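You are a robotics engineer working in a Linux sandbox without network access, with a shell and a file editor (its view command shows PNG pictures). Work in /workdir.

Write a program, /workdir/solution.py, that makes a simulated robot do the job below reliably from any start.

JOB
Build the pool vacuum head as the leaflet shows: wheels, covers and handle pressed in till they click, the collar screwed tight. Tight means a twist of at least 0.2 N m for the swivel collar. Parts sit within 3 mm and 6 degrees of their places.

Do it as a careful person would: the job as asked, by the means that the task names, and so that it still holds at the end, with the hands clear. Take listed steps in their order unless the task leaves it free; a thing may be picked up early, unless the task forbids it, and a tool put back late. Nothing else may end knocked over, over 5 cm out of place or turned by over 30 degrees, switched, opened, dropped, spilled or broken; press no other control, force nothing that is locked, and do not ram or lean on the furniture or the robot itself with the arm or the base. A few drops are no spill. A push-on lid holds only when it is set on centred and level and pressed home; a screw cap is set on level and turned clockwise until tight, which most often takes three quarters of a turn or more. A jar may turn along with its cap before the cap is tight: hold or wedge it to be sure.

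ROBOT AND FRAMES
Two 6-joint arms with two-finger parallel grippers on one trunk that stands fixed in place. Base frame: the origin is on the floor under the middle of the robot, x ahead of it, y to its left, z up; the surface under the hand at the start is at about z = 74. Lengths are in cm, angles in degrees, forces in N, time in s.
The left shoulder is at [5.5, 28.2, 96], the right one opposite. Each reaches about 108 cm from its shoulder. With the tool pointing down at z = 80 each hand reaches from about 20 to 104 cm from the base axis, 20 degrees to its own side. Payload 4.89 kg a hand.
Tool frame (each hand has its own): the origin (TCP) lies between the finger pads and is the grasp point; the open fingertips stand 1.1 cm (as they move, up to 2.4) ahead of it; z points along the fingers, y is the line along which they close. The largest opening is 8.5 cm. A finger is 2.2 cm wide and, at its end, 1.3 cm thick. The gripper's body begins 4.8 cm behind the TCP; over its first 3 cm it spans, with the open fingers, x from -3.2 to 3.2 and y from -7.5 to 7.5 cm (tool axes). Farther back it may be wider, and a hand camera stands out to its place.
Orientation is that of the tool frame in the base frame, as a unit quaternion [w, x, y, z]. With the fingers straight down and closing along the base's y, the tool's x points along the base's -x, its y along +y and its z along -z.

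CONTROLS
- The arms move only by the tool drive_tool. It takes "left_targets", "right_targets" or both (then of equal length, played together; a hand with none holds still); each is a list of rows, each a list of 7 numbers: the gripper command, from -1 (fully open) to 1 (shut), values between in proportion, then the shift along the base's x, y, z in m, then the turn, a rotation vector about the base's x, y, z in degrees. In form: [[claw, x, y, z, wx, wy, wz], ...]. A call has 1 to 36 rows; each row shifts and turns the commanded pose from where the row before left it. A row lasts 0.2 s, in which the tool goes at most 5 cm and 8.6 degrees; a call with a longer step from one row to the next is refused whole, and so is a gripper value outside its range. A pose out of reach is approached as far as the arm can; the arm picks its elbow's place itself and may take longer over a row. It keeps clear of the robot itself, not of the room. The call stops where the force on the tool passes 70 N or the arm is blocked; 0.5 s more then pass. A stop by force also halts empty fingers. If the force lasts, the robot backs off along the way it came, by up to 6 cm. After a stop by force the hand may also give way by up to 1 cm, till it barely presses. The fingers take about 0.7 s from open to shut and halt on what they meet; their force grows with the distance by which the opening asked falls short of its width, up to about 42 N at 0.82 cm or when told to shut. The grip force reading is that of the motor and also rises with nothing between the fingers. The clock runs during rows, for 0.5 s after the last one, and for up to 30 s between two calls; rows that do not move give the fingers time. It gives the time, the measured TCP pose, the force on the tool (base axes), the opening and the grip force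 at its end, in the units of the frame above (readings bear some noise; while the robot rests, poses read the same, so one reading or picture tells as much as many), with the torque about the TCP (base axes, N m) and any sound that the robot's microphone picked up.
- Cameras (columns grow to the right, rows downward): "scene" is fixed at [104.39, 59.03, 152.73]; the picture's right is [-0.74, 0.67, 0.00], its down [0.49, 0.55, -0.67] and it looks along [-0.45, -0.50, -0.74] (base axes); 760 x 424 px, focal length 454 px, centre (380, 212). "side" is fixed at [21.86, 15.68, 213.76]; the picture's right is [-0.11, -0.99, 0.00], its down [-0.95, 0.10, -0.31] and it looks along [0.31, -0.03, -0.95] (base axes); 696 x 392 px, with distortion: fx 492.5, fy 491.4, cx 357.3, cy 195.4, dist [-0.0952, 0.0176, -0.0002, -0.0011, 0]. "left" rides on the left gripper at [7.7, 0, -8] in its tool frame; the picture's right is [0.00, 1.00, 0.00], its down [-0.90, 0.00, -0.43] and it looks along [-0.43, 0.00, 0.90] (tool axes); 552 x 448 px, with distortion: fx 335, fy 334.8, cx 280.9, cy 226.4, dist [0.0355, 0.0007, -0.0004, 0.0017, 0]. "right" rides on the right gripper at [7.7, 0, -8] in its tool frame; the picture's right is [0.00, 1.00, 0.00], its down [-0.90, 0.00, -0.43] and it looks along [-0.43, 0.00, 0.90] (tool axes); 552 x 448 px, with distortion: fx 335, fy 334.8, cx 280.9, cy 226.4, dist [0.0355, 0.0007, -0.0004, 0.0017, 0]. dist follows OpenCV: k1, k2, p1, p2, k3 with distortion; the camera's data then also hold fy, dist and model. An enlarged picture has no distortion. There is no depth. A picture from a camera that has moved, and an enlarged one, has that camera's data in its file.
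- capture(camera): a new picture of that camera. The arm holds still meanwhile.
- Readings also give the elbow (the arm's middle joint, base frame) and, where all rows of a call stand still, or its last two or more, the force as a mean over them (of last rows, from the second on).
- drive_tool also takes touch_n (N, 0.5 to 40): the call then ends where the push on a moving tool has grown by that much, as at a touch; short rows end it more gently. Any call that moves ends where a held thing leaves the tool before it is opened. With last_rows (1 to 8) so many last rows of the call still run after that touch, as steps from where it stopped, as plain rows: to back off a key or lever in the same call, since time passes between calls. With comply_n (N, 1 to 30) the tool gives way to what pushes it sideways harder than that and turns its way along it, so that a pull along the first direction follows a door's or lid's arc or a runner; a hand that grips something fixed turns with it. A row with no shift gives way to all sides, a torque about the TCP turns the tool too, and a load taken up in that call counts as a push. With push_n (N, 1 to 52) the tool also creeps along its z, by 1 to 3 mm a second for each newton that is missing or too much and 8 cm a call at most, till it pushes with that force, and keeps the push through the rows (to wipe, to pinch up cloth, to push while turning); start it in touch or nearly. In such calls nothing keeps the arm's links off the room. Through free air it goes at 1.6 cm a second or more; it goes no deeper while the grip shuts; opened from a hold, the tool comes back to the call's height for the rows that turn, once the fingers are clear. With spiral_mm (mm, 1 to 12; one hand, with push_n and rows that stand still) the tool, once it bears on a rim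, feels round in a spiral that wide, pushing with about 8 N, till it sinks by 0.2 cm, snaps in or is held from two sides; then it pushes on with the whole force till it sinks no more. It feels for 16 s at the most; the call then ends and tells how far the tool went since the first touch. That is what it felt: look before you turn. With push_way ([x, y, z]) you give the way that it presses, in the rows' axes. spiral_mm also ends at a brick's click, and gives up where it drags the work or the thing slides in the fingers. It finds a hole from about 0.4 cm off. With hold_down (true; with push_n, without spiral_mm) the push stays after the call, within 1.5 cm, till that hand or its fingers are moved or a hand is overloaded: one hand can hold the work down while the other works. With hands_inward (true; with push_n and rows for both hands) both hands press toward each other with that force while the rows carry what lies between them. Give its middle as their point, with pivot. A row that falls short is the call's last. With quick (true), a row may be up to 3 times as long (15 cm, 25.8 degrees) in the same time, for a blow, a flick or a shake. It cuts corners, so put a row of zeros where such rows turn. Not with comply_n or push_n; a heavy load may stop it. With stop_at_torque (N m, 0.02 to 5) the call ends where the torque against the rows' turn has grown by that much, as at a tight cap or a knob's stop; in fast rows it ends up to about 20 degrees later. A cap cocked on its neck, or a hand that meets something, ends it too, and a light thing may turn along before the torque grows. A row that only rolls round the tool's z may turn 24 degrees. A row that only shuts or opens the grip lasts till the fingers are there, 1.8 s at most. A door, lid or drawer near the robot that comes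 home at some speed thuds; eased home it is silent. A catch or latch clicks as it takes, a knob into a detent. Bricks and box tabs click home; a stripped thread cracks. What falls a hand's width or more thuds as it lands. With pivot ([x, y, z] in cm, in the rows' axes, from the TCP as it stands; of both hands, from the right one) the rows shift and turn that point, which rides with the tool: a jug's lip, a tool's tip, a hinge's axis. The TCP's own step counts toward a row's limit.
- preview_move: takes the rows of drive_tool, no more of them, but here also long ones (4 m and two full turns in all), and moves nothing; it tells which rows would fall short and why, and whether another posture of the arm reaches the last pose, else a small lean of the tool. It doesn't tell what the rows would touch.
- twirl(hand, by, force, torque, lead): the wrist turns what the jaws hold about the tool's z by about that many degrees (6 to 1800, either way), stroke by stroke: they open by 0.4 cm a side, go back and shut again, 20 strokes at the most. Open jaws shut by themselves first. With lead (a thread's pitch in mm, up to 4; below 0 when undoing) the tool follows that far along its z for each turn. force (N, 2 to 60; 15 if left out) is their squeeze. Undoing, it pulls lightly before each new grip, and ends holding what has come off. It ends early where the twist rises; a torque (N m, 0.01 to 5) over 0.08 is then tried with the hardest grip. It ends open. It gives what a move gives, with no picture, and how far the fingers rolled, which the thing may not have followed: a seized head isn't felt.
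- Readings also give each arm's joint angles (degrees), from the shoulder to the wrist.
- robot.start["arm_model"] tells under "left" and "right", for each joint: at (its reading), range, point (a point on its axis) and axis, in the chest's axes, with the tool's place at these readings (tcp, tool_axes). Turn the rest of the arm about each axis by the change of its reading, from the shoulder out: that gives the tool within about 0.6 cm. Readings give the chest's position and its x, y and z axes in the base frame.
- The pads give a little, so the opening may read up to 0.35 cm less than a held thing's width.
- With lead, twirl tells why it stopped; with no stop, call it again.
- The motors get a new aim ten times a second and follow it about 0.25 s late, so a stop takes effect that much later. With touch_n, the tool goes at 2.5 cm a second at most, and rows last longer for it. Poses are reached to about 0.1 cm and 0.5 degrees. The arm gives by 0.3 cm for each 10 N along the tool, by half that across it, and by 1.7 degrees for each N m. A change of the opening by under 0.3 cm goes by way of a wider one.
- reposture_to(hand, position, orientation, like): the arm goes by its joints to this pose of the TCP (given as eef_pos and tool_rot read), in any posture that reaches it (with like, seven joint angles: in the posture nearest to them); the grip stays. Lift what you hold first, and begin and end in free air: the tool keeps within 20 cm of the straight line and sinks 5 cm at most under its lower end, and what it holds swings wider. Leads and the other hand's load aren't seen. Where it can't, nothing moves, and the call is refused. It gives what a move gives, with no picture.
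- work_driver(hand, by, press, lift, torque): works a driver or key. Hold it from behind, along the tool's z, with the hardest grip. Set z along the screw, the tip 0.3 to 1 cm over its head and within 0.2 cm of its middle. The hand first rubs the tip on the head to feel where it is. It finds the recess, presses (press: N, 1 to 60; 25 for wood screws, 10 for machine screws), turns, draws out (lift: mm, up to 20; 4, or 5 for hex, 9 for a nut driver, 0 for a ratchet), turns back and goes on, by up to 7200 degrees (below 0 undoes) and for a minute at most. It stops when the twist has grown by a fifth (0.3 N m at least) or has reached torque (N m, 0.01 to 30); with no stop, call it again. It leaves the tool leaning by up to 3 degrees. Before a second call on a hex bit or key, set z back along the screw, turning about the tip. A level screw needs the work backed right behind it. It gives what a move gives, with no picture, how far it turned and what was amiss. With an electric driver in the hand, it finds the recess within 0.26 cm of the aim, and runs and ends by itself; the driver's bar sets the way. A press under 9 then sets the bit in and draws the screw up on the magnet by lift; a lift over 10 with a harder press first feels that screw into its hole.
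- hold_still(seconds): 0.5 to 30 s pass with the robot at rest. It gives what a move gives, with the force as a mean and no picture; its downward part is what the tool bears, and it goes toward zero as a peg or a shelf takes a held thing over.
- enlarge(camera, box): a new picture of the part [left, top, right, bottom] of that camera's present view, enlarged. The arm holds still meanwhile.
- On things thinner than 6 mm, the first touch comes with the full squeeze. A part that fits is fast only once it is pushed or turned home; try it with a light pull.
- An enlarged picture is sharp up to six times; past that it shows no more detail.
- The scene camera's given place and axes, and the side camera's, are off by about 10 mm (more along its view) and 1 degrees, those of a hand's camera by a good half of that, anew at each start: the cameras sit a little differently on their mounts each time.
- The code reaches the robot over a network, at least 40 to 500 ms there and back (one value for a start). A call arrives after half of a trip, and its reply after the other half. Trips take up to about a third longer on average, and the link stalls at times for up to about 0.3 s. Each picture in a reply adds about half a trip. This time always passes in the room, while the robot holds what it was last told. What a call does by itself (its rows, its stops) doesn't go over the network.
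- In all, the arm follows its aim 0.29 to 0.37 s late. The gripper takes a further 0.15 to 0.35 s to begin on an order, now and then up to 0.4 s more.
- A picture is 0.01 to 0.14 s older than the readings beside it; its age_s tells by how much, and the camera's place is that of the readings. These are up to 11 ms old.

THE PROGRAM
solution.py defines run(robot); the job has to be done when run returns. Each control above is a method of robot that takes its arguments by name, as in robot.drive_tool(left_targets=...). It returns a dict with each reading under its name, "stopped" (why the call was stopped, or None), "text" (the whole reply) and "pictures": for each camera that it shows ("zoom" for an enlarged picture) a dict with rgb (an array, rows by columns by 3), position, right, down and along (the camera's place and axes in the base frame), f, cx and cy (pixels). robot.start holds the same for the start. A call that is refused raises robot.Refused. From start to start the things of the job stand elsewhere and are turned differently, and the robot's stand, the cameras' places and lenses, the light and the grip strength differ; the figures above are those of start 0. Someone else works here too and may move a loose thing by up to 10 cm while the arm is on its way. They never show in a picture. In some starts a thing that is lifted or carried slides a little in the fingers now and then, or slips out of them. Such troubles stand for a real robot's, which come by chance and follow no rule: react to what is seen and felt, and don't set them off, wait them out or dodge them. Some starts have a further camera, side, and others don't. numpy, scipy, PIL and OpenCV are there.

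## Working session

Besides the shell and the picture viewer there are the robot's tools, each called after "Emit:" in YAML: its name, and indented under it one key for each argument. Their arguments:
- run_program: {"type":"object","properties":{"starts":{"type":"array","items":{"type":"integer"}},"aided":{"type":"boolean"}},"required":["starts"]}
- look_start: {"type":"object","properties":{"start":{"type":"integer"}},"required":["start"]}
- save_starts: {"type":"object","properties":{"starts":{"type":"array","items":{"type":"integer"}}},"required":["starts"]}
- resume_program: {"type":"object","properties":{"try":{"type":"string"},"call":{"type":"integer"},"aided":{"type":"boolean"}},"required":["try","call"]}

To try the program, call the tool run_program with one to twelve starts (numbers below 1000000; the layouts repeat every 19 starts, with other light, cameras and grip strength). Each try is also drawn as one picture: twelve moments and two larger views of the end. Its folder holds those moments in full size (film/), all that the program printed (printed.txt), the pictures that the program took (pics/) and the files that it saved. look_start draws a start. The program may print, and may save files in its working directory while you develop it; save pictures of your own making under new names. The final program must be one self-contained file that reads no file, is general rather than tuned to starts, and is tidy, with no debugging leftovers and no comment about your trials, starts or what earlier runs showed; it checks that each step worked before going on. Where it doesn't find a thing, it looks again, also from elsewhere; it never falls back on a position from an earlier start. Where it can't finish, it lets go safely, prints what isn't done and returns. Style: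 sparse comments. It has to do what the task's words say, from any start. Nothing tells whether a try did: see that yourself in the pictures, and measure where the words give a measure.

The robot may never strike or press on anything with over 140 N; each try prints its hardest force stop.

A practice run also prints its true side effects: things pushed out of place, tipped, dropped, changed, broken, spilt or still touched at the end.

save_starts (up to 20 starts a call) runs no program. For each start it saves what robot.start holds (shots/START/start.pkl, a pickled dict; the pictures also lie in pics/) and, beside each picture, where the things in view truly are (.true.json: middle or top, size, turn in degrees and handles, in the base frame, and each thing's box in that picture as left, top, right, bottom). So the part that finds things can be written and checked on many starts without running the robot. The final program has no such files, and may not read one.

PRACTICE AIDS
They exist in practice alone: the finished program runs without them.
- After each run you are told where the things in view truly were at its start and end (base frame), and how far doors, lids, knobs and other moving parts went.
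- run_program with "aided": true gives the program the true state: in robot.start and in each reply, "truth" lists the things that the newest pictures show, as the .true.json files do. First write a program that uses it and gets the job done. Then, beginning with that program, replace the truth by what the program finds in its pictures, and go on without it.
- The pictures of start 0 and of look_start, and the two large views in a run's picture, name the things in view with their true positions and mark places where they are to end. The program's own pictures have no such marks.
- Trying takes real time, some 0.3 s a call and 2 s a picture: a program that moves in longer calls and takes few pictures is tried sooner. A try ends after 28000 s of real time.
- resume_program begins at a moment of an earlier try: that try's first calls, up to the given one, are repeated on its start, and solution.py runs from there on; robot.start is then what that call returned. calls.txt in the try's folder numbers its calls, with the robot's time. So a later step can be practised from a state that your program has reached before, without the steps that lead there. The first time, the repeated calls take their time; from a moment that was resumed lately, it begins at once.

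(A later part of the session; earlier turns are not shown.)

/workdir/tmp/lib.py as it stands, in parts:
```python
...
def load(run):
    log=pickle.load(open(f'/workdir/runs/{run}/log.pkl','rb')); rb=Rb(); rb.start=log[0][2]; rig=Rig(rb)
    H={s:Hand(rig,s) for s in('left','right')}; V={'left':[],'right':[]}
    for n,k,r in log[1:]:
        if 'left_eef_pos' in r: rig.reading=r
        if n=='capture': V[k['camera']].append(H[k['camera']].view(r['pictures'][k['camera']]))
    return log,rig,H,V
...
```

```bash
cd /workdir && cat src/e_scene.py src/f_plan.py tmp/ex4.py tmp/dev.py tmp/lib.py
```

```text
# ---------------------------------------------------------------- what lies on the table

class Part:
    def __init__(self, kind, T):
        self.kind, self.T = kind, T


def footprint(shape, T):
    return cv2.convexHull(apply(T, shape.skin)[:, :2].astype(np.float32))


def clearest(views, point, count):
    """The nearest views that have the surroundings of the point in sight."""
    around = point + lattice((2, 2, 0), 2)
    open_views = [view for view in views if view.sees(around).mean() > 0.75]
    return sorted(open_views, key=lambda view: np.linalg.norm(view.eye - point))[:count]


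def likeness(shape, T, views, others):
    """How well edges and colour bear out a part: grey within its outline, and little grey just outside."""
    inside, outside = [], []
    for view in views:
        mask = view.silhouette(apply(T, skin) for skin in shape.skins)
        rim = cv2.dilate(mask, np.ones((13, 13))) > cv2.dilate(mask, np.ones((5, 5)))
        inside.append(view.colours['grey'][mask > view.blocked])
        outside.append(view.colours['grey'][rim > view.blocked])
    inside, outside = (np.r_[np.concatenate(flags), 0].mean() for flags in (inside, outside))
    return agreement(shape, T, views, others) * min(2.5 * inside, 1) * (1 - 0.7 * outside)


class Scene:
    def __init__(self):
        self.plate = None
        self.top = None
        self.fixtures = []
        self.loose = []
        self.fitted = []

    @property
    def table(self):
        return self.plate[2, 3] - PLATE_HEIGHT

    def on_plate(self):
        return [(part.kind.shape, self.plate @ part.T) for part in self.fitted]

    def parts_near(self, point, reach, but=None):
        things = self.on_plate() + [(part.kind.shape, part.T) for part in self.loose if part is not but]
        return [(shape, T) for shape, T in things if np.linalg.norm(T[:3, 3] - point) < reach + shape.radius]

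    def missing(self):
        known = [part.kind for part in self.loose + self.fitted]
        return [kind for kind in KINDS if known.count(kind) < len(kind.seats)]

    def obstacles(self, but=None):
        """Points on everything that stands on the table, each with the room to leave round it."""
        things = [(PLATE, self.plate, 0)] + [(shape, T, 0) for shape, T in self.on_plate()] + self.fixtures
        things += [(part.kind.shape, part.T, 0.3) for part in self.loose if part is not but]
        return np.vstack([np.c_[apply(T, shape.skin), np.full(len(shape.skin), pad)] for shape, T, pad in things])

    def from_edge(self, point):
        return cv2.pointPolygonTest(self.top, (float(point[0]), float(point[1])), True)

    def plate_in(self, view, span, depth, either_way=False):
        """The plate's pose as one view shows it, sought up to span aside and depth along the line of sight."""
        yaws = yaw_of(self.plate) + np.arange(-span, span + 1) * 2
        T, _ = sweep([view], PLATE_MARKS, self.plate[:3, 3], span, yaws, 0.5)
        sight = unit(view.eye - T[:3, 3])
        shifts = np.vstack([lattice((1.2, 1.2, 0), 0.3) + k * sight for k in lattice((depth, 0, 0), 0.8)[:, 0]])
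        poses = [turned(T, turn(EZ, a + b)) for a in (0, 180)[:1 + either_way] for b in (-2, 0, 2)]
        held = stiffness((2, 2, depth + 0.05), (0.3 * depth + 0.05, 0.3 * depth + 0.05, 10))
        others = self.on_plate() if span < 1 else ()
        fits = [fit(PLATE, T, [view], (0.4, 0.2, 0.12), held, others) for _, T in search(PLATE, poses, shifts, [view])[:2]]
        return max(fits, key=lambda T: agreement(PLATE, T, [view]))

    def find_fixtures(self, views):
        centre = self.plate[:3, 3] - PLATE_HEIGHT * EZ
        self.fixtures = []
        for shape, marks, yaws, pad in ((LEAFLET, LEAFLET_MARKS, range(-60, 61, 4), 2.0),
                                        (HOLDER, HOLDER_MARKS, range(0, 180, 5), 0.1)):
            T, score = sweep(views, marks, centre, 60, yaws)
            DEBUG('fixture', T[:3, 3], yaw_of(T), score)
            if score > 0.4:
                self.fixtures.append((shape, fit(shape, T, clearest(views, T[:3, 3], 5), (1, 0.5, 0.25)), pad))
        grid = level_grid(centre, 90, 1)
        green = np.uint8(cv2.GaussianBlur(ground_plan(views, 'table', grid), (0, 0), 0.7) > 0.5)
        _, labels, sizes, _ = cv2.connectedComponentsWithStats(cv2.dilate(green, np.ones((5, 5))))
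        largest = labels == 1 + sizes[1:, cv2.CC_STAT_AREA].argmax()
        self.top = cv2.convexHull(grid[largest & (green > 0)][:, :2].astype(np.float32))

    def grey_plan(self, views, grid):
        """Where on the grid something grey or white stands."""
        corners = np.c_[self.top[:, 0], np.full(len(self.top), self.table)]
        border = np.vstack([line(a, b, 2)[:, :3] for a, b in zip(corners, np.roll(corners, 1, 0))])
        leaflet = [apply(T, shape.skin) for shape, T, _ in self.fixtures if shape is LEAFLET]
        masks = [cv2.dilate(view.blocked | view.silhouette(leaflet) | 1 - view.silhouette([border]), np.ones((11, 11)))
                 for view in views]
        share = np.maximum(*(ground_plan(views, 'grey', grid + z * EZ, masks) for z in (1.75, 3.1)))
        plan = np.uint8(cv2.GaussianBlur(share, (0, 0), 0.8) > 0.45)
        cv2.drawContours(plan, cv2.findContours(plan, cv2.RETR_EXTERNAL, cv2.CHAIN_APPROX_NONE)[0], -1, 1, -1)
        return plan

    def recognise(self, places, kinds, views, fallen):
        """The likeliest part at one of the places, with its score; a fallen one may lie any way and higher up."""
        seed = places.mean(0)
        views, others = clearest(views, seed + 1.5 * EZ, 4), self.parts_near(seed, 6)
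        shifts = np.vstack([places - seed + z * EZ for z in ((0, 0.7, 1.4, 2.0) if fallen else (0,))])
        guesses = []
        for kind in kinds:
            for headings in kind.headings if fallen or kind is WHEEL else kind.headings[:1]:
                poses = [shifted(T, seed) for T in headings]
                guesses += [(score, kind, T) for score, T in search(kind.shape, poses, shifts, views[:3], others)[:2]]
        found = [(0, None)]
        for _, kind, T in sorted(guesses, key=lambda guess: -guess[0])[:8 if fallen else 5]:
            fits = [(1.0, fit(kind.shape, T, views, (0.4, 0.25, 0.15), LEVEL, others))]
            if (fallen or kind is WHEEL) and len(views) > 1:
                fits.append((0.9, fit(kind.shape, fits[0][1], views, (0.5, 0.3, 0.2, 0.12), FREE, others)))
            found += [(trust * likeness(kind.shape, T, views, others), Part(kind, T)) for trust, T in fits]
        DEBUG('seed', seed[:2], len(views), [(round(s, 2), p.kind.name) for s, p in sorted(found[1:], key=lambda i: -i[0])])
        return max(found, key=lambda item: item[0])

    def find_parts(self, views, centre, span, fallen):
        """Adds the missing parts that the views show; returns the places of grey things not recognised."""
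        step = 0.4
        grid = level_grid(np.array([*centre[:2], self.table]), span, step)
        plan = self.grey_plan(views, grid)

        def erase(shape, T):
            outline = np.rint((footprint(shape, T) - grid[0, 0, :2]) / step).astype(np.int32)[..., ::-1]
            cv2.fillConvexPoly(plan, outline, 0)
            cv2.polylines(plan, [outline], True, 0, 5)

        for thing in self.parts_near(centre, 2 * span):
            erase(*thing)
        doubts = []
        while self.missing():
            count, labels, sizes, _ = cv2.connectedComponentsWithStats(plan, connectivity=4)
            if count < 2 or sizes[1:, cv2.CC_STAT_AREA].max() * step ** 2 < 2:
                break
            blob = labels == 1 + sizes[1:, cv2.CC_STAT_AREA].argmax()
            inner = cv2.distanceTransform(np.uint8(blob), cv2.DIST_L2, 3)
            places = grid[cv2.dilate(np.uint8(inner > min(0.7 * inner.max(), 3)), np.ones((3, 3))) > 0]
            score, part = self.recognise(places[::len(places) // 400 + 1], self.missing(), views, fallen)
            if score > 0.35 and all(apart(part.T, T) > 1.6 for _, T in self.parts_near(part.T[:3, 3], 3)):
                self.loose.append(part)
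                erase(part.kind.shape, part.T)
            else:
                doubts.append(places.mean(0))
                plan[blob] = 0
        return doubts


# ---------------------------------------------------------------- planning

DEPTHS = ((1.2, 0), (0.85, 1), (0.55, 2), (0.33, 4), (0.1, 8))
MOST_LEAN, LIFT, RELEASE = 65, 8.0, 0.9

Grasps = namedtuple('Grasps', 'poses widths costs')
Plan = namedtuple('Plan', 'cost hand part grasp width target')


@functools.cache
def grasps(kind):
    """Tool poses in the part's frame at which only the pads touch it."""
    found = []
    for point, closing, width, cost in kind.grips:
        for R in turns(closing, 36):
            ahead = -R[:, 2]
            for depth, shallow in DEPTHS[:4] if kind in (WHEEL, SWIVEL, HANDLE) else DEPTHS:
                G = pose(point + (depth - fingertip(width)) * ahead, np.c_[np.cross(closing, ahead), closing, ahead])
                found.append((G, width, cost + shallow))
    return Grasps(*map(np.array, zip(*found)))


def lean_of(T):
    return np.degrees(np.arccos(np.clip(-T[..., 2, 2], -1, 1)))


class Planner:
    """Chooses grasps and ways for one hand that keep clear of everything but the given part."""

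    def __init__(self, scene, hand, part=None):
        self.scene, self.hand, self.part = scene, hand, part
        self.obstacles = scene.obstacles(but=part)
        self.movable = self.obstacles[self.obstacles[:, 3] > 0.2]
        self.wound = hand.solve(hand.T).wound

    def costs(self, poses, most_lean=MOST_LEAN):
        """What each tool pose costs in lean, stretch and turning; infinite where it is out of reach."""
        costs, lean = np.full(poses.shape[:-2], np.inf), lean_of(poses)
        chosen = lean <= most_lean
        low, high = (self.hand.solve(poses[chosen] + np.outer([0, 0, z, 0], [0, 0, 0, 1])) for z in (0, LIFT))
        spare = np.minimum(low.spare, high.spare)
        cost = 0.4 * lean[chosen] + 0.015 * np.abs(low.wound - self.wound) + 3 * np.clip(2 - spare, 0, 2)
        fine = (spare > 0.3) & (np.abs(low.roll) < 160) & (low.joints[..., 2].min(-1) > self.scene.table + 8)
        costs[chosen] = np.where(fine, cost, np.inf)
        return costs

    def arm_clear(self, T):
        posture = self.hand.solve(T)
        tall = self.obstacles[self.obstacles[:, 2] > posture.joints[:, 2].min() - 9]
        gaps = np.linalg.norm(tall[:, None, :3] - posture.joints, axis=2) - tall[:, 3:]
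        return posture.spare > 0 and gaps.min(initial=9) > 6.5

    def crowding(self, T, width, margin=0.24):
        """The cost of having the fingers at T and coming from above; infinite where something is in the way."""
        shut, opened = gripper_at(width), gripper_at(width + RELEASE)
        if shut.lowest(T) < self.scene.table + margin + 0.1 or shut.room(T, self.obstacles) < margin:
            return np.inf
        above = [shifted(T, z * EZ) for z in (0, 1.5, 4, LIFT)]
        if any(opened.room(U, self.obstacles) < margin for U in above) or not self.arm_clear(T):
            return np.inf
        return 5 * (2 - opened.room(T, self.movable))

    def cheapest(self, poses, costs, width, limit=np.inf):
        best = limit, None
        for k in np.argsort(costs)[:30]:
            if costs[k] >= best[0]:
                break
            cost = costs[k] + self.crowding(poses[k], width)
            if cost < best[0]:
                best = cost, k
        return best

    def placing(self, kind, G, width, goal, limit=np.inf):
        """The cheapest of a goal's poses for a part held by the grasp G: (cost, the part's pose)."""
        turned_parts = (goal.rests[:, None] @ kind.likes).reshape(-1, 4, 4)
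        upright = lean_of(turned_parts @ G) <= goal.most_lean
        targets = (goal.frames[:, None] @ turned_parts[upright]).reshape(-1, 4, 4)
        extra = goal.frame_costs[:, None] + np.repeat(goal.rest_costs, len(kind.likes))[upright]
        costs = self.costs(targets @ G) + extra.ravel() + goal.lean_cost * lean_of(targets @ G)
        cost, k = self.cheapest(targets @ G, costs, width, limit)
        return cost, None if k is None else targets[k]

    def plan(self, goal, limit=np.inf):
        """The cheapest way to take the part to the goal, if there is one under the limit."""
        kind, best = self.part.kind, None
        options = grasps(kind)
        picks = self.part.T @ kind.likes @ options.poses[:, None]
        pick_costs = self.costs(picks)
        leans = lean_of(goal.rests[:, None, None] @ kind.likes[:, None] @ options.poses).min(1)
        place_bounds = np.where(leans <= goal.most_lean, (0.4 + goal.lean_cost) * leans, np.inf)
        place_bounds = (place_bounds + goal.rest_costs[:, None]).min(0) + goal.frame_costs.min()
        bounds = options.costs + pick_costs.min(1) + place_bounds
        for g in np.argsort(bounds)[:150]:
            if bounds[g] >= limit - 2:
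                break
            G, width, cost = (column[g] for column in options)
            if gripper_at(width + 0.75).distance(apply(inverse(G), kind.shape.skin)).min() < 0.25:
                continue
            pick_cost, k = self.cheapest(picks[g], pick_costs[g], width, limit - cost - place_bounds[g])
            if k is None:
                continue
            place_cost, target = self.placing(kind, G, width, goal, limit - cost - pick_cost)
            if target is not None:
                limit = cost + pick_cost + place_cost
                best = Plan(limit, self.hand, self.part, kind.likes[k] @ G, width, target @ inverse(kind.likes[k]))
        return best

    def route(self, goal):
        """Poses that raise the hand, take it over everything as low as is safe, and lower it to the goal."""
        hand, table = self.hand, self.scene.table
        bodies = [(gripper_at(max(hand.opening, hand.gap)), np.eye(4))]
        bodies += [(hand.part.kind.shape, hand.part.T)] if hand.part else []
        step = 3.5 if hand.part else 4.8

        def above_table(T):
            return min(shape.lowest(T @ H) for shape, H in bodies) - table

        def raised(T, height):
            return hand.within_reach(shifted(T, max(height - above_table(T), 0) * EZ))

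        def clear(T):
            room = min(shape.room(T @ H, self.obstacles) for shape, H in bodies)
            return room > 1.2 and above_table(T) > 3 and self.arm_clear(T)

        near_side = self.scene.plate[:3, 3] - 8 * EX
        for hubs in ([], [pose(near_side, facing(hand.bearing(near_side)))]):
            for height in (6, 8.5, 14, 22, 33)[0 if hand.part else 2:]:
                stops = [hand.aim] + [raised(T, height) for T in (hand.aim, *hubs, goal)] + [goal]
                legs = [hand.between(A, B, step) for A, B in zip(stops, stops[1:]) if not np.allclose(A, B) or A is stops[1]]
                across = [T for A, B in zip(stops[1:-2], stops[2:-1]) for T in hand.between(A, B, step)]
                if all(clear(T) for T in across):
                    return [T for leg in legs for T in leg]
        raise Trouble('there is no clear way')


Goal = namedtuple('Goal', 'frames frame_costs rests rest_costs most_lean lean_cost')


def seat_goal(scene, seat, most_lean):
    return Goal(scene.plate[None], np.zeros(1), seat[None], np.zeros(1), most_lean, 0.6)


def table_goal(scene, part, near, fitter):
    """Free spots on the table, best where the fitting hand reaches and the part stands upright."""
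    kind, spots = part.kind, []
    obstacles = scene.obstacles(but=part)
    tree = cKDTree(obstacles[obstacles[:, 2] < scene.table + 13, :2])
    for spot in np.array([*scene.plate[:2, 3], scene.table]) + lattice((39, 54, 0), 3):
        room = min(tree.query(spot[:2])[0], scene.from_edge(spot) - 1) - kind.shape.radius
        if room > 1:
            too_far = max(np.linalg.norm((spot - fitter.base)[:2]) - 84, 0)
            spots.append((3 * too_far + 3 * max(5 - room, 0) + 0.1 * np.linalg.norm(spot - near), spot))
    if not spots:
        raise Trouble('there is no free spot on the table')
    chosen = []
    for cost, spot in sorted(spots, key=lambda item: item[0]):
        if len(chosen) < 24 and all(np.linalg.norm(spot - other) > 5 + len(chosen) / 2 for _, other in chosen):
            chosen.append((cost, spot))
    frames = [pose(spot, R) for _, spot in chosen for R in turns(EZ, 12)]
    rests = np.array(kind.rests[::2] if kind is WHEEL else kind.rests)
    rest_costs = np.array([angle_between(rest[:3, 2], EZ) for rest in rests])
    return Goal(np.array(frames), np.repeat([cost for cost, _ in chosen], 12), rests, rest_costs, MOST_LEAN, 0)

def plate_in(view, near):
    T, _ = sweep([view], slab_marks('blue', 16.5, 7.6, 0), near[:3, 3], 8, yaw_of(near) + np.arange(-8, 9, 2), 0.5)
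    shifts = np.vstack([lattice((1.2, 1.2, 0), 0.3) + k * unit(view.eye - T[:3, 3]) for k in np.arange(-3.2, 3.3, 0.8)])
    _, T = search(PLATE, [turned(T, turn(EZ, a + b)) for a in (0, 180) for b in (-1.5, 0, 1.5)], shifts, [view])[0]
    return fit(PLATE, T, [view], (0.3, 0.2, 0.12), stiffness(2, (1, 1, 10)))

def run(robot):
    rig = Rig(robot); hands = [Hand(rig, s) for s in ('left', 'right')]
    views = [h.view(robot.start['pictures'][h.side]) for h in hands] + [View(robot.start['pictures']['scene'], np.eye(4))]
    plate, score = sweep(views, slab_marks('blue', 16.5, 7.6, 0), np.array([65, 0, 75.4]), 50, range(0, 180, 5))
    def park(h): h.go(pose((40, h.sign * 54, 105), facing(0)))
    park(hands[1])
    for h in hands:
        views, poses = [], []
        for yaw, pitch in ((-80, 0), (0, 25), (0, -20), (80, 0)):
            T = h.within_reach(looking_at(plate[:3, 3], 30, facing(h.bearing(plate[:3, 3]) + h.sign * yaw, pitch)))
            stopped = h.go(T)
            if stopped: print(stopped)
            views.append(h.view()); poses.append(plate_in(views[-1], plate))
        plate = calibrate(PLATE, poses, views)
        print(h.side, plate[:3, 3].round(3), round(yaw_of(plate), 2), h.mount[:3, 3].round(2), turn_vector(h.mount[:3, :3]).round(2), [round(float(agreement(PLATE, plate, [v])), 2) for v in views])
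        h.go(h.within_reach(pose((*h.T[:2, 3], 105), facing(0))))
        for dx, dy in ((-10, 14), (14, 14), (14, 38), (-10, 38)):
            at = plate[:3, 3] + [dx, h.sign * dy, 0]
            stopped = h.go(h.within_reach(pose((at[0], np.clip(at[1], -54, 54), 105), facing(0))))
            if stopped: print(stopped)
            h.view()
        park(h)


import pickle as _pickle, time as _time, traceback as _traceback
_run = run
class _Logged:
    def __init__(s, robot):
        s._r = robot; s.start = robot.start; s.Refused = robot.Refused; s.log = [('start', {}, robot.start)]
    def __getattr__(s, name):
        f = getattr(s._r, name)
        def g(**k):
            try: r = f(**k)
            except s.Refused as e:
                s.log.append((name, k, {'refused': str(e)})); raise
            s.log.append((name, k, r)); return r
        return g
def run(robot):
    w = _Logged(robot); t0 = _time.process_time(); w0 = _time.time()
    globals()['_LOG'] = w.log
    try: _run(w)
    except Exception: print(_traceback.format_exc())
    finally:
        _pickle.dump(w.log, open('log.pkl', 'wb'))
        print('calls', len(w.log), 'cpu %.0f' % (_time.process_time() - t0), 'wall %.0f' % (_time.time() - w0), _time.strftime('%H:%M:%S', _time.gmtime(w0)))
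import pickle,json,time,glob,sys,os
from PIL import Image
for _f in sorted(glob.glob('/workdir/src/[a-y]_*.py')): exec(compile(open(_f).read(),_f,'exec'))
def truth(s,cam='scene'):
    return json.load(open(f'/workdir/shots/{s%19}/pics/000_{cam}.true.json'))['things']
class Rb:
    Refused=RuntimeError
def start(s): return pickle.load(open(f'/workdir/shots/{s}/start.pkl','rb'))
def drawn(v,things,k=1,mask=False):
    im=cv2.resize(np.clip(v.smooth,0,255).astype('u1'),None,fx=k,fy=k,interpolation=cv2.INTER_CUBIC)
    if mask:
        m=cv2.resize(v.blocked,None,fx=k,fy=k)>0; im[m]=(im[m]*0.6+[100,100,0]).astype('u1')
    for sh,T in things:
        _,px,_,_=v.outline(sh,T)
        for p in px: cv2.circle(im,tuple(int(x) for x in ((p+.5)*k-.5)*16),10,(255,0,0),-1,cv2.LINE_AA,4)
    return im
def sheet(ims,name,n=3):
    h=max(i.shape[0] for i in ims); w=max(i.shape[1] for i in ims); out=np.zeros((h*-(-len(ims)//n),w*n,3),'u1')
    for k,i in enumerate(ims): out[k//n*h:k//n*h+i.shape[0],k%n*w:k%n*w+i.shape[1]]=i
    Image.fromarray(out).save(name)
def load(run):
    log=pickle.load(open(f'/workdir/runs/{run}/log.pkl','rb')); rb=Rb(); rb.start=log[0][2]; rig=Rig(rb)
    H={s:Hand(rig,s) for s in('left','right')}; V={'left':[],'right':[]}
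    for n,k,r in log[1:]:
        if 'left_eef_pos' in r: rig.reading=r
        if n=='capture': V[k['camera']].append(H[k['camera']].view(r['pictures'][k['camera']]))
    return log,rig,H,V
def calibrated(run):
    fn=f'/workdir/tmp/cal_{run}.pkl'; log,rig,H,V=load(run)
    if os.path.exists(fn): m,T=pickle.load(open(fn,'rb'))
    else:
        tr=[x for x in log[0][2]['truth'] if 'plate' in x['name']][0]; near=pose([*tr['centre'][:2],75.4],turn(EZ,tr['yaw']))
        for s in V: T=calibrate(PLATE,[plate_in(v,near) for v in V[s][:4]],V[s][:4])
        m={s:H[s].mount for s in H}; pickle.dump((m,T),open(fn,'wb'))
    for s in H:
        H[s].mount[:]=m[s]
        for v in V[s]: v.update()
    return log,rig,H,V,T
def painted(v):
    c=v.colours; im=np.zeros(v.smooth.shape,'u1')
    for k,col in dict(table=(0,90,0),blue=(0,0,255),wood=(160,90,0),grey=(130,130,130),white=(255,255,255)).items(): im[c[k]]=col
    im[c['dark']&c['grey']]=(70,0,70); return im
def DEBUG(*a): print(*[np.round(x,2) if isinstance(x,(np.ndarray,float,np.floating)) else x for x in a])
NAMES={'wheel':'wheel','weight':'weight','cover':'cover','swivel':'swivel','collar':'collar','handle':'handle'}
def compare(scene,things):
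    out=[]
    for t in things:
        n=t['name'].split()[-1]
        if n not in NAMES: continue
        p=min(scene.loose,key=lambda p:np.linalg.norm(p.T[:3,3]-t['centre'])); d=p.T[:3,3]-t['centre']
        per={'wheel':180,'weight':180,'cover':90,'handle':180}.get(n); dy=((yaw_of(p.T)-t['yaw']+per/2)%per-per/2) if per else 0
        ok=p.kind.name==n and np.linalg.norm(d)<.35 and abs(dy)<6
        out.append(f"{n}:{np.linalg.norm(d):.2f}/{dy:.0f}"+('' if ok else f' BAD({p.kind.name} {d.round(1)} tilt {angle_between(p.T[:3,2],EZ):.0f} true {t["tilt"]})'))
    print(' '.join(out))
np.set_printoptions(suppress=True,linewidth=200,legacy='1.25')
```

```bash
cd /workdir && cat tmp/t_plan.py tmp/t_det.py tmp/pics.py; cat shots/0/pics/000_scene.true.json | head -c 3500; echo; cat runs/006_start0/printed.txt | head -60
```

```text
exec(open('tmp/lib.py').read())
def scene_of(s,extra=None):
    rb=Rb(); rb.start=start(s); rig=Rig(rb); H=[Hand(rig,x) for x in('left','right')]
    th={tuple(t['centre']):t for c in('scene','left','right','side') if os.path.exists(f'shots/{s}/pics/000_{c}.true.json') for t in truth(s,c)}.values()
    sc=Scene(); K={k.name:k for k in KINDS}
    for t in th:
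        n=t['name'].split()[-1]; R=turn(EZ,t['yaw'])
        if n=='plate': sc.plate=pose([*t['centre'][:2],75.4],R)
        elif n=='holder': sc.fixtures.append((HOLDER,pose([*t['centre'][:2],74],R),.1))
        elif n in K: sc.loose.append(Part(K[n],pose(t['centre'],R@(turn(EY,61 if t['tilt']>50 else 45) if t['tilt']>20 else np.eye(3)))))
    vs=[h.view(rb.start['pictures'][h.side]) for h in H]+[View(rb.start['pictures'][c],np.eye(4)) for c in ('scene','side') if c in rb.start['pictures']]
    sc.fixtures=[]; sc.find_fixtures(vs)
    return sc,H
def say(p): return f"{p.hand.side[0]} c{p.cost:.0f} w{p.width} lean {lean_of(p.part.T@p.grasp):.0f}/{lean_of(p.target@p.grasp):.0f}"
if __name__=='__main__':
  DEBUG=lambda *a:0
  for s in map(int,sys.argv[1:]):
    sc,H=scene_of(s); t=time.time(); out=f'{s}: '+str(len(sc.loose))+' '+str(len(sc.fixtures))
    for kind in KINDS:
        ps=[p for p in sc.loose if p.kind is kind]
        if not ps: continue
        mid=np.mean([p.T[:3,3] for p in ps],0)
        for seat in sorted(kind.seats,key=lambda S:-np.linalg.norm((sc.plate@S)[:3,3]-mid)):
          for it in range(4):
            ps=[p for p in sc.loose if p.kind is kind]; best=None
            if not ps: break
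            for p in ps:
                for h in H: best=Planner(sc,h,p).plan(seat_goal(sc,seat,kind.lean),best.cost if best else np.inf) or best
            if best:
                out+=f' | {kind.name} '+say(best); sc.loose.remove(best.part); sc.fitted.append(Part(kind,seat)); break
            fitter=min(H,key=lambda h:np.linalg.norm(h.base-(sc.plate@seat)[:3,3]))
            for p in ps:
                g=table_goal(sc,p,p.T[:3,3],fitter)
                for h in H: best=Planner(sc,h,p).plan(g,best.cost if best else np.inf) or best
            if not best: out+=f' | {kind.name} NOPLAN'; break
            out+=f' | RELAY {kind.name} {best.part.T[:2,3].round()}->{best.target[:3,3].round(1)} '+say(best); best.part.T=best.target
    print(out,f'{time.time()-t:.1f}s')
exec(open('tmp/lib.py').read()); exec(open('tmp/ex4.py').read().replace("slab_marks('blue', 16.5, 7.6, 0)","PLATE_MARKS"))
if len(sys.argv)>2 and sys.argv[1]=='q': DEBUG=lambda *a:0; sys.argv.pop(1)
for run in sys.argv[1:]:
    log,rig,H,V,T=calibrated(run); vs=V['left'][:8]+V['right'][:8]; t=time.time()
    sc=Scene(); sc.plate=T; sc.find_fixtures(vs); t1=time.time()
    d=sc.find_parts(vs,T[:3,3]+[8,0,0],60,False); print(run,'doubts',np.round(d,1),[k.name for k in sc.missing()],round(t1-t,1),round(time.time()-t1,1))
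    compare(sc,truth(int(run.split('start')[1])) if 0 else {tuple(x['centre']):x for n,k,r in log if n=='capture' for x in r['truth']}.values())
import sys,glob,numpy as np,cv2
from PIL import Image
run=sys.argv[1]; idx=[int(x) for x in sys.argv[2].split(',')]
n=int(sys.argv[4]) if len(sys.argv)>4 else 3
w=1656//n if n>3 else 552; h=w*450//552
ims=[]
for i in idx:
    f=[x for x in sorted(glob.glob(f"{run}/pics/*.png")) if "/000_" not in x][i]
    im=cv2.resize(np.array(Image.open(f).convert('RGB')),(w,h),interpolation=cv2.INTER_AREA)
    cv2.putText(im,f.split('/')[-1][:-4],(5,18),0,0.5,(255,255,0),2); ims.append(im)
while len(ims)%n: ims.append(np.zeros_like(ims[0]))
Image.fromarray(np.vstack([np.hstack(ims[i:i+n]) for i in range(0,len(ims),n)])).save(sys.argv[3])
{"time_s": 0.0, "things": [{"name": "vacuum plate", "centre": [55.0, 7.2, 75.8], "size": [33.0, 15.2, 3.6], "yaw": -91.0, "tilt": 0, "foot_top_z": [74.0, 77.6], "box": [316, 156, 455, 266]}, {"name": "steel weight", "centre": [79.5, -6.1, 74.9], "size": [4.0, 1.8, 1.8], "yaw": 128.0, "tilt": 0, "foot_top_z": [74.0, 75.8], "box": [252, 219, 272, 232]}, {"name": "steel weight", "centre": [71.0, -17.8, 74.9], "size": [4.0, 1.8, 1.8], "yaw": -96.0, "tilt": 0, "foot_top_z": [74.0, 75.8], "box": [258, 173, 273, 189]}, {"name": "steel weight", "centre": [81.4, -18.5, 74.9], "size": [4.0, 1.8, 1.8], "yaw": 179.0, "tilt": 0, "foot_top_z": [74.0, 75.8], "box": [216, 192, 236, 208]}, {"name": "steel weight", "centre": [65.9, -15.1, 74.9], "size": [4.0, 1.8, 1.8], "yaw": 20.0, "tilt": 0, "foot_top_z": [74.0, 75.8], "box": [281, 169, 297, 186]}, {"name": "hose swivel", "centre": [69.8, 22.4, 76.0], "size": [4.1, 4.1, 4.0], "yaw": -139.0, "tilt": 0, "foot_top_z": [74.0, 78.0], "box": [369, 266, 389, 293]}, {"name": "vacuum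 wheel", "centre": [77.8, 17.6, 76.0], "size": [3.2, 3.9, 3.9], "yaw": 165.0, "tilt": 0, "foot_top_z": [74.0, 77.9], "box": [325, 276, 341, 297]}, {"name": "vacuum wheel", "centre": [49.7, 45.7, 76.0], "size": [3.2, 3.9, 3.9], "yaw": 126.0, "tilt": 0, "foot_top_z": [74.0, 77.9], "box": [525, 286, 543, 307]}, {"name": "vacuum wheel", "centre": [73.0, 2.4, 76.0], "size": [3.2, 3.9, 3.9], "yaw": -178.0, "tilt": 0, "foot_top_z": [74.0, 77.9], "box": [300, 221, 316, 239]}, {"name": "vacuum wheel", "centre": [86.5, 15.1, 76.0], "size": [3.2, 3.9, 3.9], "yaw": -36.0, "tilt": 0, "foot_top_z": [74.0, 77.9], "box": [281, 293, 298, 314]}, {"name": "weight cover", "centre": [61.3, -25.3, 75.1], "size": [5.6, 5.6, 2.3], "yaw": 172.0, "tilt": 0, "foot_top_z": [74.0, 76.3], "box": [267, 136, 296, 161]}, {"name": "weight cover", "centre": [69.5, -38.5, 75.1], "size": [5.6, 5.6, 2.3], "yaw": -24.0, "tilt": 0, "foot_top_z": [74.0, 76.3], "box": [215, 126, 240, 149]}, {"name": "swivel collar", "centre": [72.4, 9.7, 74.9], "size": [5.9, 5.9, 1.8], "yaw": -71.0, "tilt": 0, "foot_top_z": [74.0, 75.8], "box": [316, 239, 344, 265]}, {"name": "pole handle", "centre": [48.9, 29.2, 79.9], "size": [3.2, 3.2, 11.8], "yaw": 121.0, "tilt": 0, "foot_top_z": [74.0, 85.8], "box": [464, 210, 487, 254]}, {"name": "parts holder", "centre": [63.8, 36.0, 74.6], "size": [11.0, 21.5, 1.3], "yaw": -90.0, "tilt": 0, "foot_top_z": [74.0, 75.3], "box": [389, 261, 506, 366]}]}
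wheel at t8.2 z77.95 err[-0.22 -0.22  0.01] [-0.1 -0.1 -0.1] F[-0.5, -0.9, 0.7] M[0.01, 0.0, -0.02] gap5.64 0.1  
shut t9.8 z77.94 err[-0.22 -0.22 -0.  ] [-0.1 -0.1 -0.1] F[-1.1, 0.4, -0.2] M[-0.02, 0.0, -0.02] gap3.91 41.7  
lifted t11.3 z92.23 err[-0.01  0.13  0.23] [-0.1 -0.1 -0.1] F[-0.1, 0.3, -0.1] M[-0.03, 0.01, 0.03] gap3.91 41.7  
wheel hover, goal z 77.99 t16.8 z80.48 err[-0.09  0.22 -0.01] [-0.  -0.2 -0.1] F[-0.2, -0.6, 0.1] M[0.01, 0.02, -0.04] gap3.91 41.7  
touch t21.3 z78.05 err[-0.03  0.1  -0.  ] [-0.  -0.2 -0.1] F[-0.6, 1.1, 0.9] M[0.03, -0.02, -0.01] gap3.91 41.8 stopped in row 19 (left hand): the force on the tool changed by as much as was asked; the  {'heard': 'snap', 'stopped in row 19 (left hand)': "the force on the tool changed by as much as was asked; the commanded pose now lies on the row's line, as far along as the tool got"}
press t22.5 z78.07 err[-0.05  0.02  0.17] [-0.  -0.2 -0.1] F[0.8, 0.7, 4.4] M[0.07, -0.02, -0.03] gap3.91 41.7  
press t23.6 z78.07 err[-0.05  0.02  0.32] [-0.  -0.2 -0.1] F[-0.9, 2.0, 5.5] M[0.06, 0.04, -0.02] gap3.91 42.0  
press t24.7 z78.07 err[-0.05  0.02  0.47] [-0.  -0.2 -0.1] F[-1.8, 3.8, 10.6] M[0.05, 0.05, -0.05] gap3.91 41.8  
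press t25.8 z78.07 err[-0.05  0.02  0.62] [-0.  -0.2 -0.3] F[-2.6, 3.7, 15.5] M[0.06, 0.07, -0.04] gap3.91 41.6  
press t26.9 z78.07 err[-0.05  0.02  0.77] [-0.1 -0.2 -0.1] F[-2.7, -0.4, 17.7] M[0.09, 0.12, -0.03] gap3.91 41.5  
press t28.1 z78.07 err[-0.04  0.02  0.92] [-0.1 -0.2 -0.1] F[-3.8, -0.5, 21.5] M[0.14, 0.15, 0.06] gap3.91 41.7  
press t29.2 z78.07 err[-0.04  0.02  1.07] [-0.1 -0.2 -0.1] F[-7.5, 4.4, 25.6] M[0.1, 0.13, 0.04] gap3.91 41.6  
press t30.3 z78.07 err[-0.03  0.01  1.22] [-0.1 -0.2  0.1] F[-7.3, 6.3, 30.3] M[0.12, 0.24, 0.17] gap3.91 41.2  
press t31.4 z78.07 err[-0.02  0.01  1.37] [-0.1 -0.2  0.1] F[-7.1, 7.7, 32.2] M[0.12, 0.24, 0.14] gap3.91 41.8  
press t32.6 z78.07 err[-0.01 -0.    1.52] [-0.2 -0.2  0.2] F[-5.6, 5.4, 33.3] M[0.13, 0.31, 0.2] gap3.91 41.6  
press t33.7 z78.06 err[-0.01 -0.    1.66] [-0.3 -0.3  0.2] F[-6.8, 6.3, 38.9] M[0.08, 0.26, 0.14] gap3.91 42.0  
press t34.8 z78.05 err[-0.01 -0.01  1.8 ] [-0.3 -0.3  0.2] F[-7.8, 6.9, 39.7] M[0.06, 0.24, 0.15] gap3.91 41.7  
open t37.2 z77.96 err[-0.03 -0.06 -0.09] [0.1 0.1 0.2] F[-0.1, -0.2, 0.1] M[-0.06, -0.03, -0.02] gap4.81 0.1  
wheel at t45.3 z77.74 err[ 0.12 -0.01 -0.2 ] [-0.1  0.   0.1] F[0.8, -0.2, -0.4] M[-0.01, -0.06, -0.01] gap5.61 0.0  
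shut t47.3 z77.75 err[ 0.12 -0.02 -0.19] [-0.1  0.   0.1] F[-0.7, -0.2, 0.0] M[-0.01, -0.02, 0.0] gap3.95 42.0  
lifted t48.8 z91.94 err[ 0.18  0.06 -0.06] [-0.1  0.1  0.1] F[0.0, 0.3, -0.7] M[-0.04, 0.0, -0.01] gap3.95 41.8  
wheel hover, goal z 77.99 t53.9 z80.51 err[0.09 0.01 0.02] [ 0.1 -0.1  0.1] F[-2.1, 1.1, 7.3] M[0.11, 0.08, -0.02] gap3.95 41.4  
touch t55.3 z80.51 err[ 0.05 -0.02  0.  ] [-0.1 -0.1 -0.1] F[-0.6, 0.2, 1.6] M[0.01, -0.02, -0.01] gap3.95 41.3 stopped in row 3 (left hand): the force on the tool changed by as much as was asked; the c {'stopped in row 3 (left hand)': "the force on the tool changed by as much as was asked; the commanded pose now lies on the row's line, as far along as the tool got"}
press t56.4 z80.49 err[0.02 0.03 0.13] [-0.1 -0.2 -0.1] F[1.7, -1.1, 3.7] M[0.01, -0.04, 0.0] gap3.95 41.7  
press t57.5 z80.48 err[0.02 0.01 0.27] [ 0.1 -0.2  0.1] F[0.3, 1.1, 7.5] M[0.16, -0.02, 0.01] gap3.95 41.5  
press t58.7 z79.96 err[ 0.05 -0.11 -0.1 ] [-0.  -0.2 -0.1] F[-0.8, 0.3, -0.4] M[-0.01, -0.01, 0.01] gap3.95 41.9  
press t59.8 z79.85 err[-0.03 -0.04 -0.06] [-0.1 -0.1 -0.1] F[0.2, -0.5, 0.5] M[0.02, 0.01, -0.01] gap3.95 41.3  
press t60.9 z79.72 err[ 0.04 -0.14 -0.04] [-0.1 -0.1 -0.1] F[1.0, 0.5, -0.5] M[0.0, 0.04, -0.02] gap3.95 41.7  
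press t62.0 z79.54 err[ 0.03 -0.05 -0.07] [-0.1 -0.1 -0.1] F[-0.4, 0.5, 0.2] M[-0.01, 0.03, 0.05] gap3.95 40.4  
press t63.2 z79.33 err[-0.03 -0.1  -0.13] [-0.1 -0.1 -0.1] F[0.1, 0.3, -0.2] M[0.0, -0.01, 0.01] gap3.95 41.8  
press t64.3 z79.23 err[-0.04 -0.11 -0.08] [-0.1 -0.1 -0.1] F[0.0, 0.0, -0.7] M[-0.04, 0.02, 0.03] gap3.95 41.4  
press t65.4 z79.11 err[-0.01 -0.08 -0.05] [-0.1 -0.1 -0.1] F[0.1, -0.3, 0.2] M[0.01, 0.0, 0.02] gap3.95 41.3  
press t66.5 z78.92 err[-0.1  -0.04 -0.09] [-0.1 -0.1 -0.1] F[0.2, 0.1, -0.3] M[0.01, 0.0, -0.01] gap3.95 41.7  
press t67.7 z78.82 err[-0.06 -0.   -0.04] [-0.1 -0.1 -0.1] F[0.2, -0.9, -1.3] M[-0.03, 0.01, -0.02] gap3.95 41.4  
press t68.8 z78.63 err[-0.05  0.01 -0.08] [-0.1 -0.1 -0.1] F[0.1, -0.8, 0.1] M[-0.01, 0.04, -0.01] gap3.95 41.7  
open t71.2 z78.51 err[-0.05 -0.   -0.12] [-0.1 -0.1 -0.1] F[-0.3, 0.2, 0.9] M[0.02, 0.0, 0.0] gap4.81 0.1  
wheel at t79.3 z77.85 err[ 0.    0.06 -0.09] [ 0.   0.  -0.1] F[0.7, 0.6, 0.3] M[0.03, 0.01, -0.04] gap5.6 0.1  
shut t81.7 z77.84 err[ 0.    0.07 -0.1 ] [ 0.   0.  -0.1] F[0.1, 0.0, 0.7] M[-0.02, -0.02, -0.06] gap3.93 41.8  
lifted t83.2 z92.09 err[ 0.09 -0.1   0.09] [-0.1  0.  -0.1] F[0.4, 0.6, -0.5] M[-0.01, 0.01, -0.03] gap3.93 41.5  
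wheel hover, goal z 77.99 t89.5 z80.56 err[-0.01 -0.06  0.07] [-0.2  0.  -0.1] F[-0.5, -0.8, -0.8] M[-0.01, -0.03, 0.04] gap3.93 41.6  
touch t94.1 z77.95 err[ 0.07 -0.1  -0.  ] [-0.2  0.  -0.1] F[0.0, -1.5, 0.3] M[0.0, -0.01, 0.04] gap3.93 42.0 stopped in row 19 (left hand): the force on the tool changed by as much as was asked; the  {'heard': 'snap', 'stopped in row 19 (left hand)': "the force on the tool changed by as much as was asked; the commanded pose now lies on the row's line, as far along as the tool got"}
press t95.2 z77.94 err[ 0.05 -0.12  0.14] [-0.2  0.  -0.1] F[0.8, 2.2, 2.1] M[0.02, -0.01, 0.03] gap3.93 41.6  
press t96.3 z77.94 err[ 0.05 -0.12  0.29] [-0.2  0.  -0.1] F[-1.2, 0.9, 8.3] M[0.02, 0.01, 0.02] gap3.93 42.5  
press t97.5 z77.94 err[ 0.05 -0.12  0.44] [-0.2  0.  -0.1] F[-1.4, -3.4, 12.7] M[0.01, 0.09, 0.06] gap3.93 42.0  
press t98.6 z77.94 err[ 0.06 -0.12  0.59] [-0.2  0.  -0.1] F[-2.7, -3.2, 14.7] M[0.05, 0.07, 0.05] gap3.93 41.5  
press t99.7 z77.94 err[ 0.06 -0.11  0.74] [-0.2  0.  -0.1] F[-2.7, -2.2, 17.5] M[0.02, 0.11, 0.03] gap3.93 41.9  
press t100.8 z77.94 err[ 0.06 -0.11  0.89] [-0.2 -0.1 -0.1] F[-2.8, -1.2, 21.1] M[0.03, 0.14, 0.01] gap3.93 42.1  
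press t102.0 z77.94 err[ 0.07 -0.11  1.04] [-0.2 -0.1 -0.1] F[-4.1, -0.1, 25.5] M[0.06, 0.2, 0.02] gap3.93 42.4  
press t103.1 z77.94 err[ 0.07 -0.12  1.19] [-0.2 -0.1 -0.1] F[-6.9, 2.3, 30.0] M[0.01, 0.24, 0.02] gap3.93 41.6  
press t104.2 z77.94 err[ 0.08 -0.12  1.34] [-0.1 -0.1 -0.1] F[-6.5, 2.0, 32.1] M[0.01, 0.18, -0.01] gap3.93 42.0  
press t105.3 z77.94 err[ 0.09 -0.12  1.49] [-0.2 -0.1 -0.3] F[-7.4, -0.7, 37.9] M[0.01, 0.3, -0.05] gap3.93 42.2  
press t106.5 z77.93 err[ 0.1  -0.11  1.63] [-0.2  0.  -0.4] F[-10.5, -0.4, 42.2] M[0.0, 0.38, -0.1] gap3.93 41.9  
open t109.2 z77.95 err[0.08 0.12 0.02] [-0.2  0.1 -0.1] F[0.1, -0.2, 0.3] M[0.0, 0.01, -0.01] gap4.82 0.1  
wheel at t119.0 z77.81 err[-0.12 -0.1  -0.13] [-0.1  0.2  0.3] F[0.0, -0.2, -0.2] M[-0.02, 0.0, 0.02] gap5.6 0.1  
shut t121.0 z77.83 err[-0.12 -0.1  -0.11] [-0.1  0.1  0.3] F[-0.4, 0.0, 0.3] M[0.02, -0.04, 0.0] gap3.92 41.9  
lifted t122.5 z91.88 err[-0.01  0.05 -0.12] [-0.1  0.2  0.3] F[0.4, 0.0, 0.0] M[0.01, -0.01, 0.0] gap3.92 41.1  
wheel hover, goal z 77.99 t129.2 z80.65 err[-0.14  0.08  0.16] [-0.1 -0.1 -0.1] F[0.2, -0.4, 0.5] M[-0.03, 0.01, 0.02] gap3.92 41.4  
touch t133.6 z77.94 err[-0.    0.03 -0.  ] [-0.  -0.2 -0.1] F[0.0, 0.4, 0.9] M[0.01, -0.01, 0.04] gap3.92 41.6 stopped in row 19 (left hand): the force on the tool changed by as much as was asked; the  {'heard': 'snap', 'stopped in row 19 (left hand)': "the force on the tool changed by as much as was asked; the commanded pose now lies on the row's line, as far along as the tool got"}
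press t134.8 z77.94 err[ 0.05 -0.02  0.15] [ 0.   0.  -0.3] F[-1.0, 0.9, 3.1] M[0.01, -0.01, 0.0] gap3.92 41.2  
press t135.9 z77.94 err[ 0.05 -0.02  0.3 ] [-0.1 -0.1 -0.3] F[-0.4, 1.2, 5.3] M[0.04, 0.04, -0.03] gap3.92 41.5  
```

View /workdir/start0/pics/000_scene.png

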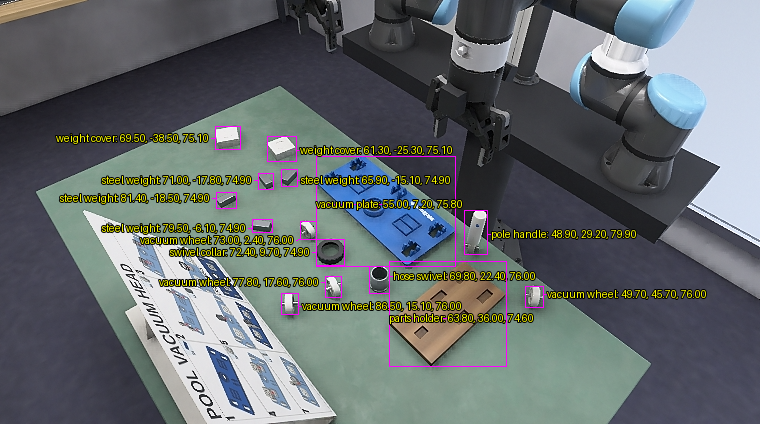

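```bash
cd /workdir && ls runs/002_start0/pics runs/004_start0/pics | head -60; cat tmp/ex3.py; python3 -c "
import json
t=json.load(open('shots/0/pics/000_scene.true.json'));print(t.keys())
"; cat start0/pics/000_scene.json | head -c 1500; ls start0 start0/pics
```

```text
runs/002_start0/pics:
000_left.json
000_left.png
000_right.json
000_right.png
000_scene.json
000_scene.png
000_side.json
000_side.png
001_zoom.json
001_zoom.png
002_zoom.json
002_zoom.png
003_zoom.json
003_zoom.png
004_zoom.json
004_zoom.png
005_zoom.json
005_zoom.png
006_zoom.json
006_zoom.png
007_left.json
007_left.png

runs/004_start0/pics:
000_left.json
000_left.png
000_right.json
000_right.png
000_scene.json
000_scene.png
000_side.json
000_side.png
004_left.json
004_left.png
006_zoom.json
006_zoom.png
007_zoom.json
007_zoom.png
010_left.json
010_left.png
014_left.json
014_left.png
018_zoom.json
018_zoom.png
021_zoom.json
021_zoom.png
025_zoom.json
025_zoom.png
028_zoom.json
028_zoom.png
032_zoom.json
032_zoom.png
036_zoom.json
036_zoom.png
039_zoom.json
039_zoom.png
043_zoom.json
043_zoom.png
046_zoom.json
import pickle
DOWN=np.diag([-1.,1,-1])
class H:
    def __init__(s,robot,name):
        s.r=robot; s.n=name; s.last=robot.start; s.cmd=s.meas(); s.g=-1; s.log=LOG
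    def meas(s):
        q=s.last[s.n+'_tool_rot']; return pose(s.last[s.n+'_eef_pos'],Rotation.from_quat([*q[1:],q[0]]).as_matrix())
    def rep(s,tag):
        l=s.last; n=s.n; m=s.meas()
        extra={k:v for k,v in l.items() if k not in('pictures','text','truth','t','stopped') and not k.startswith(('left_','right_','chest','left joints','right joints'))}
        print(f"{tag} t{l['t']} z{m[2,3]:.2f} err{np.round(m[:3,3]-s.cmd[:3,3],2)} {np.round(turn_vector(m[:3,:3]@s.cmd[:3,:3].T),1)} F{l[n+'_ft_force']} M{l[n+'_ft_torque']} gap{l[n+'_finger_gap']} {l[n+'_finger_force']}",(l['stopped'] or '')[:90],extra or '')
    def go(s,T,step=4.5,tag=None,**kw):
        d=T[:3,3]-s.cmd[:3,3]; w=turn_vector(T[:3,:3]@s.cmd[:3,:3].T)
        n=int(max(1,np.ceil(np.linalg.norm(d)/step),np.ceil(np.linalg.norm(w)/8)))
        s.last=s.r.drive_tool(**{s.n+'_targets':[[float(x) for x in (s.g,*(d/n/100),*(w/n))]]*n},**kw)
        if s.last['stopped']:
            u=unit(d); s.cmd=shifted(s.cmd,u*((s.meas()[:3,3]-s.cmd[:3,3])@u))
        else: s.cmd=T
        if tag or s.last['stopped']: s.rep(tag)
    def grip(s,gap,tag=None):
        s.g=1-gap/4.25; s.last=s.r.drive_tool(**{s.n+'_targets':[[s.g,0,0,0,0,0,0]]})
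        if tag: s.rep(tag)
    def shot(s,tag,box=None):
        r=s.r.capture(camera=s.n) if box is None else s.r.enlarge(camera=s.n,box=box)
        s.log.append(dict(tag=tag,hand=s.n,pic=list(r['pictures'].values())[0],last={k:v for k,v in s.last.items() if k not in('pictures','text')},truth=r.get('truth')))
        return r
LOG=[]
def tip(gap): return 2.42-0.0315*max(gap-2,0)**2
def tool(x,y,z,yaw): return pose((x,y,z),turn(EZ,yaw)@DOWN)
def run(robot):
    L,R=H(robot,'left'),H(robot,'right')
    P=pose((55.058,7.143,75.41),turn(EZ,-91.37))
    box=[131,210,421,446]
    def pick(h,x,y,tipz,yaw,w,tag):
        T=tool(x,y,tipz+tip(w),yaw)
        h.go(shifted(h.cmd,[0,0,max(0,92-h.cmd[2,3])]))
        h.g=1-min(w+1.6,8.5)/4.25
        h.go(tool(x,y,92,yaw)); h.go(shifted(T,[0,0,3])); h.go(T,1,tag+' at')
        h.grip(0,'shut'); h.go(tool(x,y,92,yaw),tag='lifted'); h.shot(tag+' held',box)
    def place(h,x,y,tipz,yaw,w,tag,above=2.5,press=0):
        p=apply(P,np.array([x,y,0])); T=tool(p[0],p[1],tipz+tip(w),yaw-1.37)
        h.go(tool(p[0],p[1],92,yaw-1.37)); h.go(shifted(T,[0,0,above+1])); h.go(shifted(T,[0,0,above]),tag=tag+' hover, goal z %.2f'%T[2,3]); h.shot(tag+' hover',box)
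        h.go(shifted(T,[0,0,-.4]),.15,'touch',touch_n=4)
        for k in range(press):
            h.go(shifted(h.cmd,[0,0,-.15]),.15,'press')
            if 'click' in h.last['text'] or h.last[h.n+'_ft_force'][2]>40: break
        h.shot(tag+' placed',box)
        return T
    def leave(h,w):
        h.go(shifted(h.cmd,[0,0,h.meas()[2,3]-h.cmd[2,3]]))
        h.grip(w+.8,'open'); h.go(shifted(h.cmd,[0,0,7]),2); h.shot('after',[131,120,421,356])
    R.go(tool(45,-45,105,0))
    for (x,y,yaw),(sx,sy) in zip([(72.99,2.35,2.3),(77.8,17.6,-15),(86.5,15.1,-36),(49.7,45.7,-54)],[(14,4),(14,-4),(-14,4),(-14,-4)]):
        pick(L,x,y,75.65,yaw,4,'wheel'); place(L,sx,sy,75.7,-90 if sx>0 else 90,4,'wheel',press=12); leave(L,4)
    print(L.last['text'])
    L.go(tool(45,40,105,0))
    for (x,y,yaw),(sx,sy) in zip([(79.5,-6.1,38),(71,-17.8,-6),(81.4,-18.5,-91),(65.9,-15.1,-70)],[(-8.3,1.1),(-8.3,-1.1),(8.3,1.1),(8.3,-1.1)]):
        pick(R,x,y,74.8,yaw,4,'weight'); place(R,sx,sy,76.2,0,4,'weight'); leave(R,4)
    for (x,y,yaw),sx in zip([(61.3,-25.3,-8),(69.5,-38.5,-24)],(-8.3,8.3)):
        pick(R,x,y,74.7,yaw,5.6,'cover'); place(R,sx,0,76.1,90,5.6,'cover',press=12); leave(R,5.6)
    R.go(tool(45,-45,105,0))
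    pick(L,69.83,22.36,75.5,0,3.7,'swivel'); place(L,0,2.6,78.05,0,3.7,'swivel'); leave(L,3.7)
    pick(L,72.43,9.7,74.4,90,5.8,'collar'); place(L,0,2.6,76.2,90,5.8,'collar',above=6)
    pickle.dump(LOG,open('log.pkl','wb'))
dict_keys(['time_s', 'things'])
{"position": [104.39, 59.03, 152.73], "right": [-0.7448, 0.6673, 0.0], "down": [0.4933, 0.5505, -0.6735], "along": [-0.4494, -0.5016, -0.7392], "f": 454.4, "cx": 380.0, "cy": 212.0, "age_s": 0.094}start0:
pics

start0/pics:
000_left.json
000_left.png
000_right.json
000_right.png
000_scene.json
000_scene.png
000_side.json
000_side.png
```

```bash
cd /workdir && python3 tmp/pics.py runs/002_start0 0,1,2,3,4,5 tmp/a.png 3; tail -12 runs/006_start0/printed.txt
```

```text
  File "solution.py", line 224, in place
    h.go(shifted(T,[0,0,-.4]),.15,'touch',touch_n=4)
    ~~~~^^^^^^^^^^^^^^^^^^^^^^^^^^^^^^^^^^^^^^^^^^^^
  File "solution.py", line 196, in go
    s.last=s.r.drive_tool(**{s.n+'_targets':[[float(x) for x in (s.g,*(d/n/100),*(w/n))]]*n},**kw)
           ~~~~~~~~~~~~~~^^^^^^^^^^^^^^^^^^^^^^^^^^^^^^^^^^^^^^^^^^^^^^^^^^^^^^^^^^^^^^^^^^^^^^^^^
    return self._answer()
           ~~~~~~~~~~~~^^
Refused: the rows must be a list of 1 to 36 entries
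```

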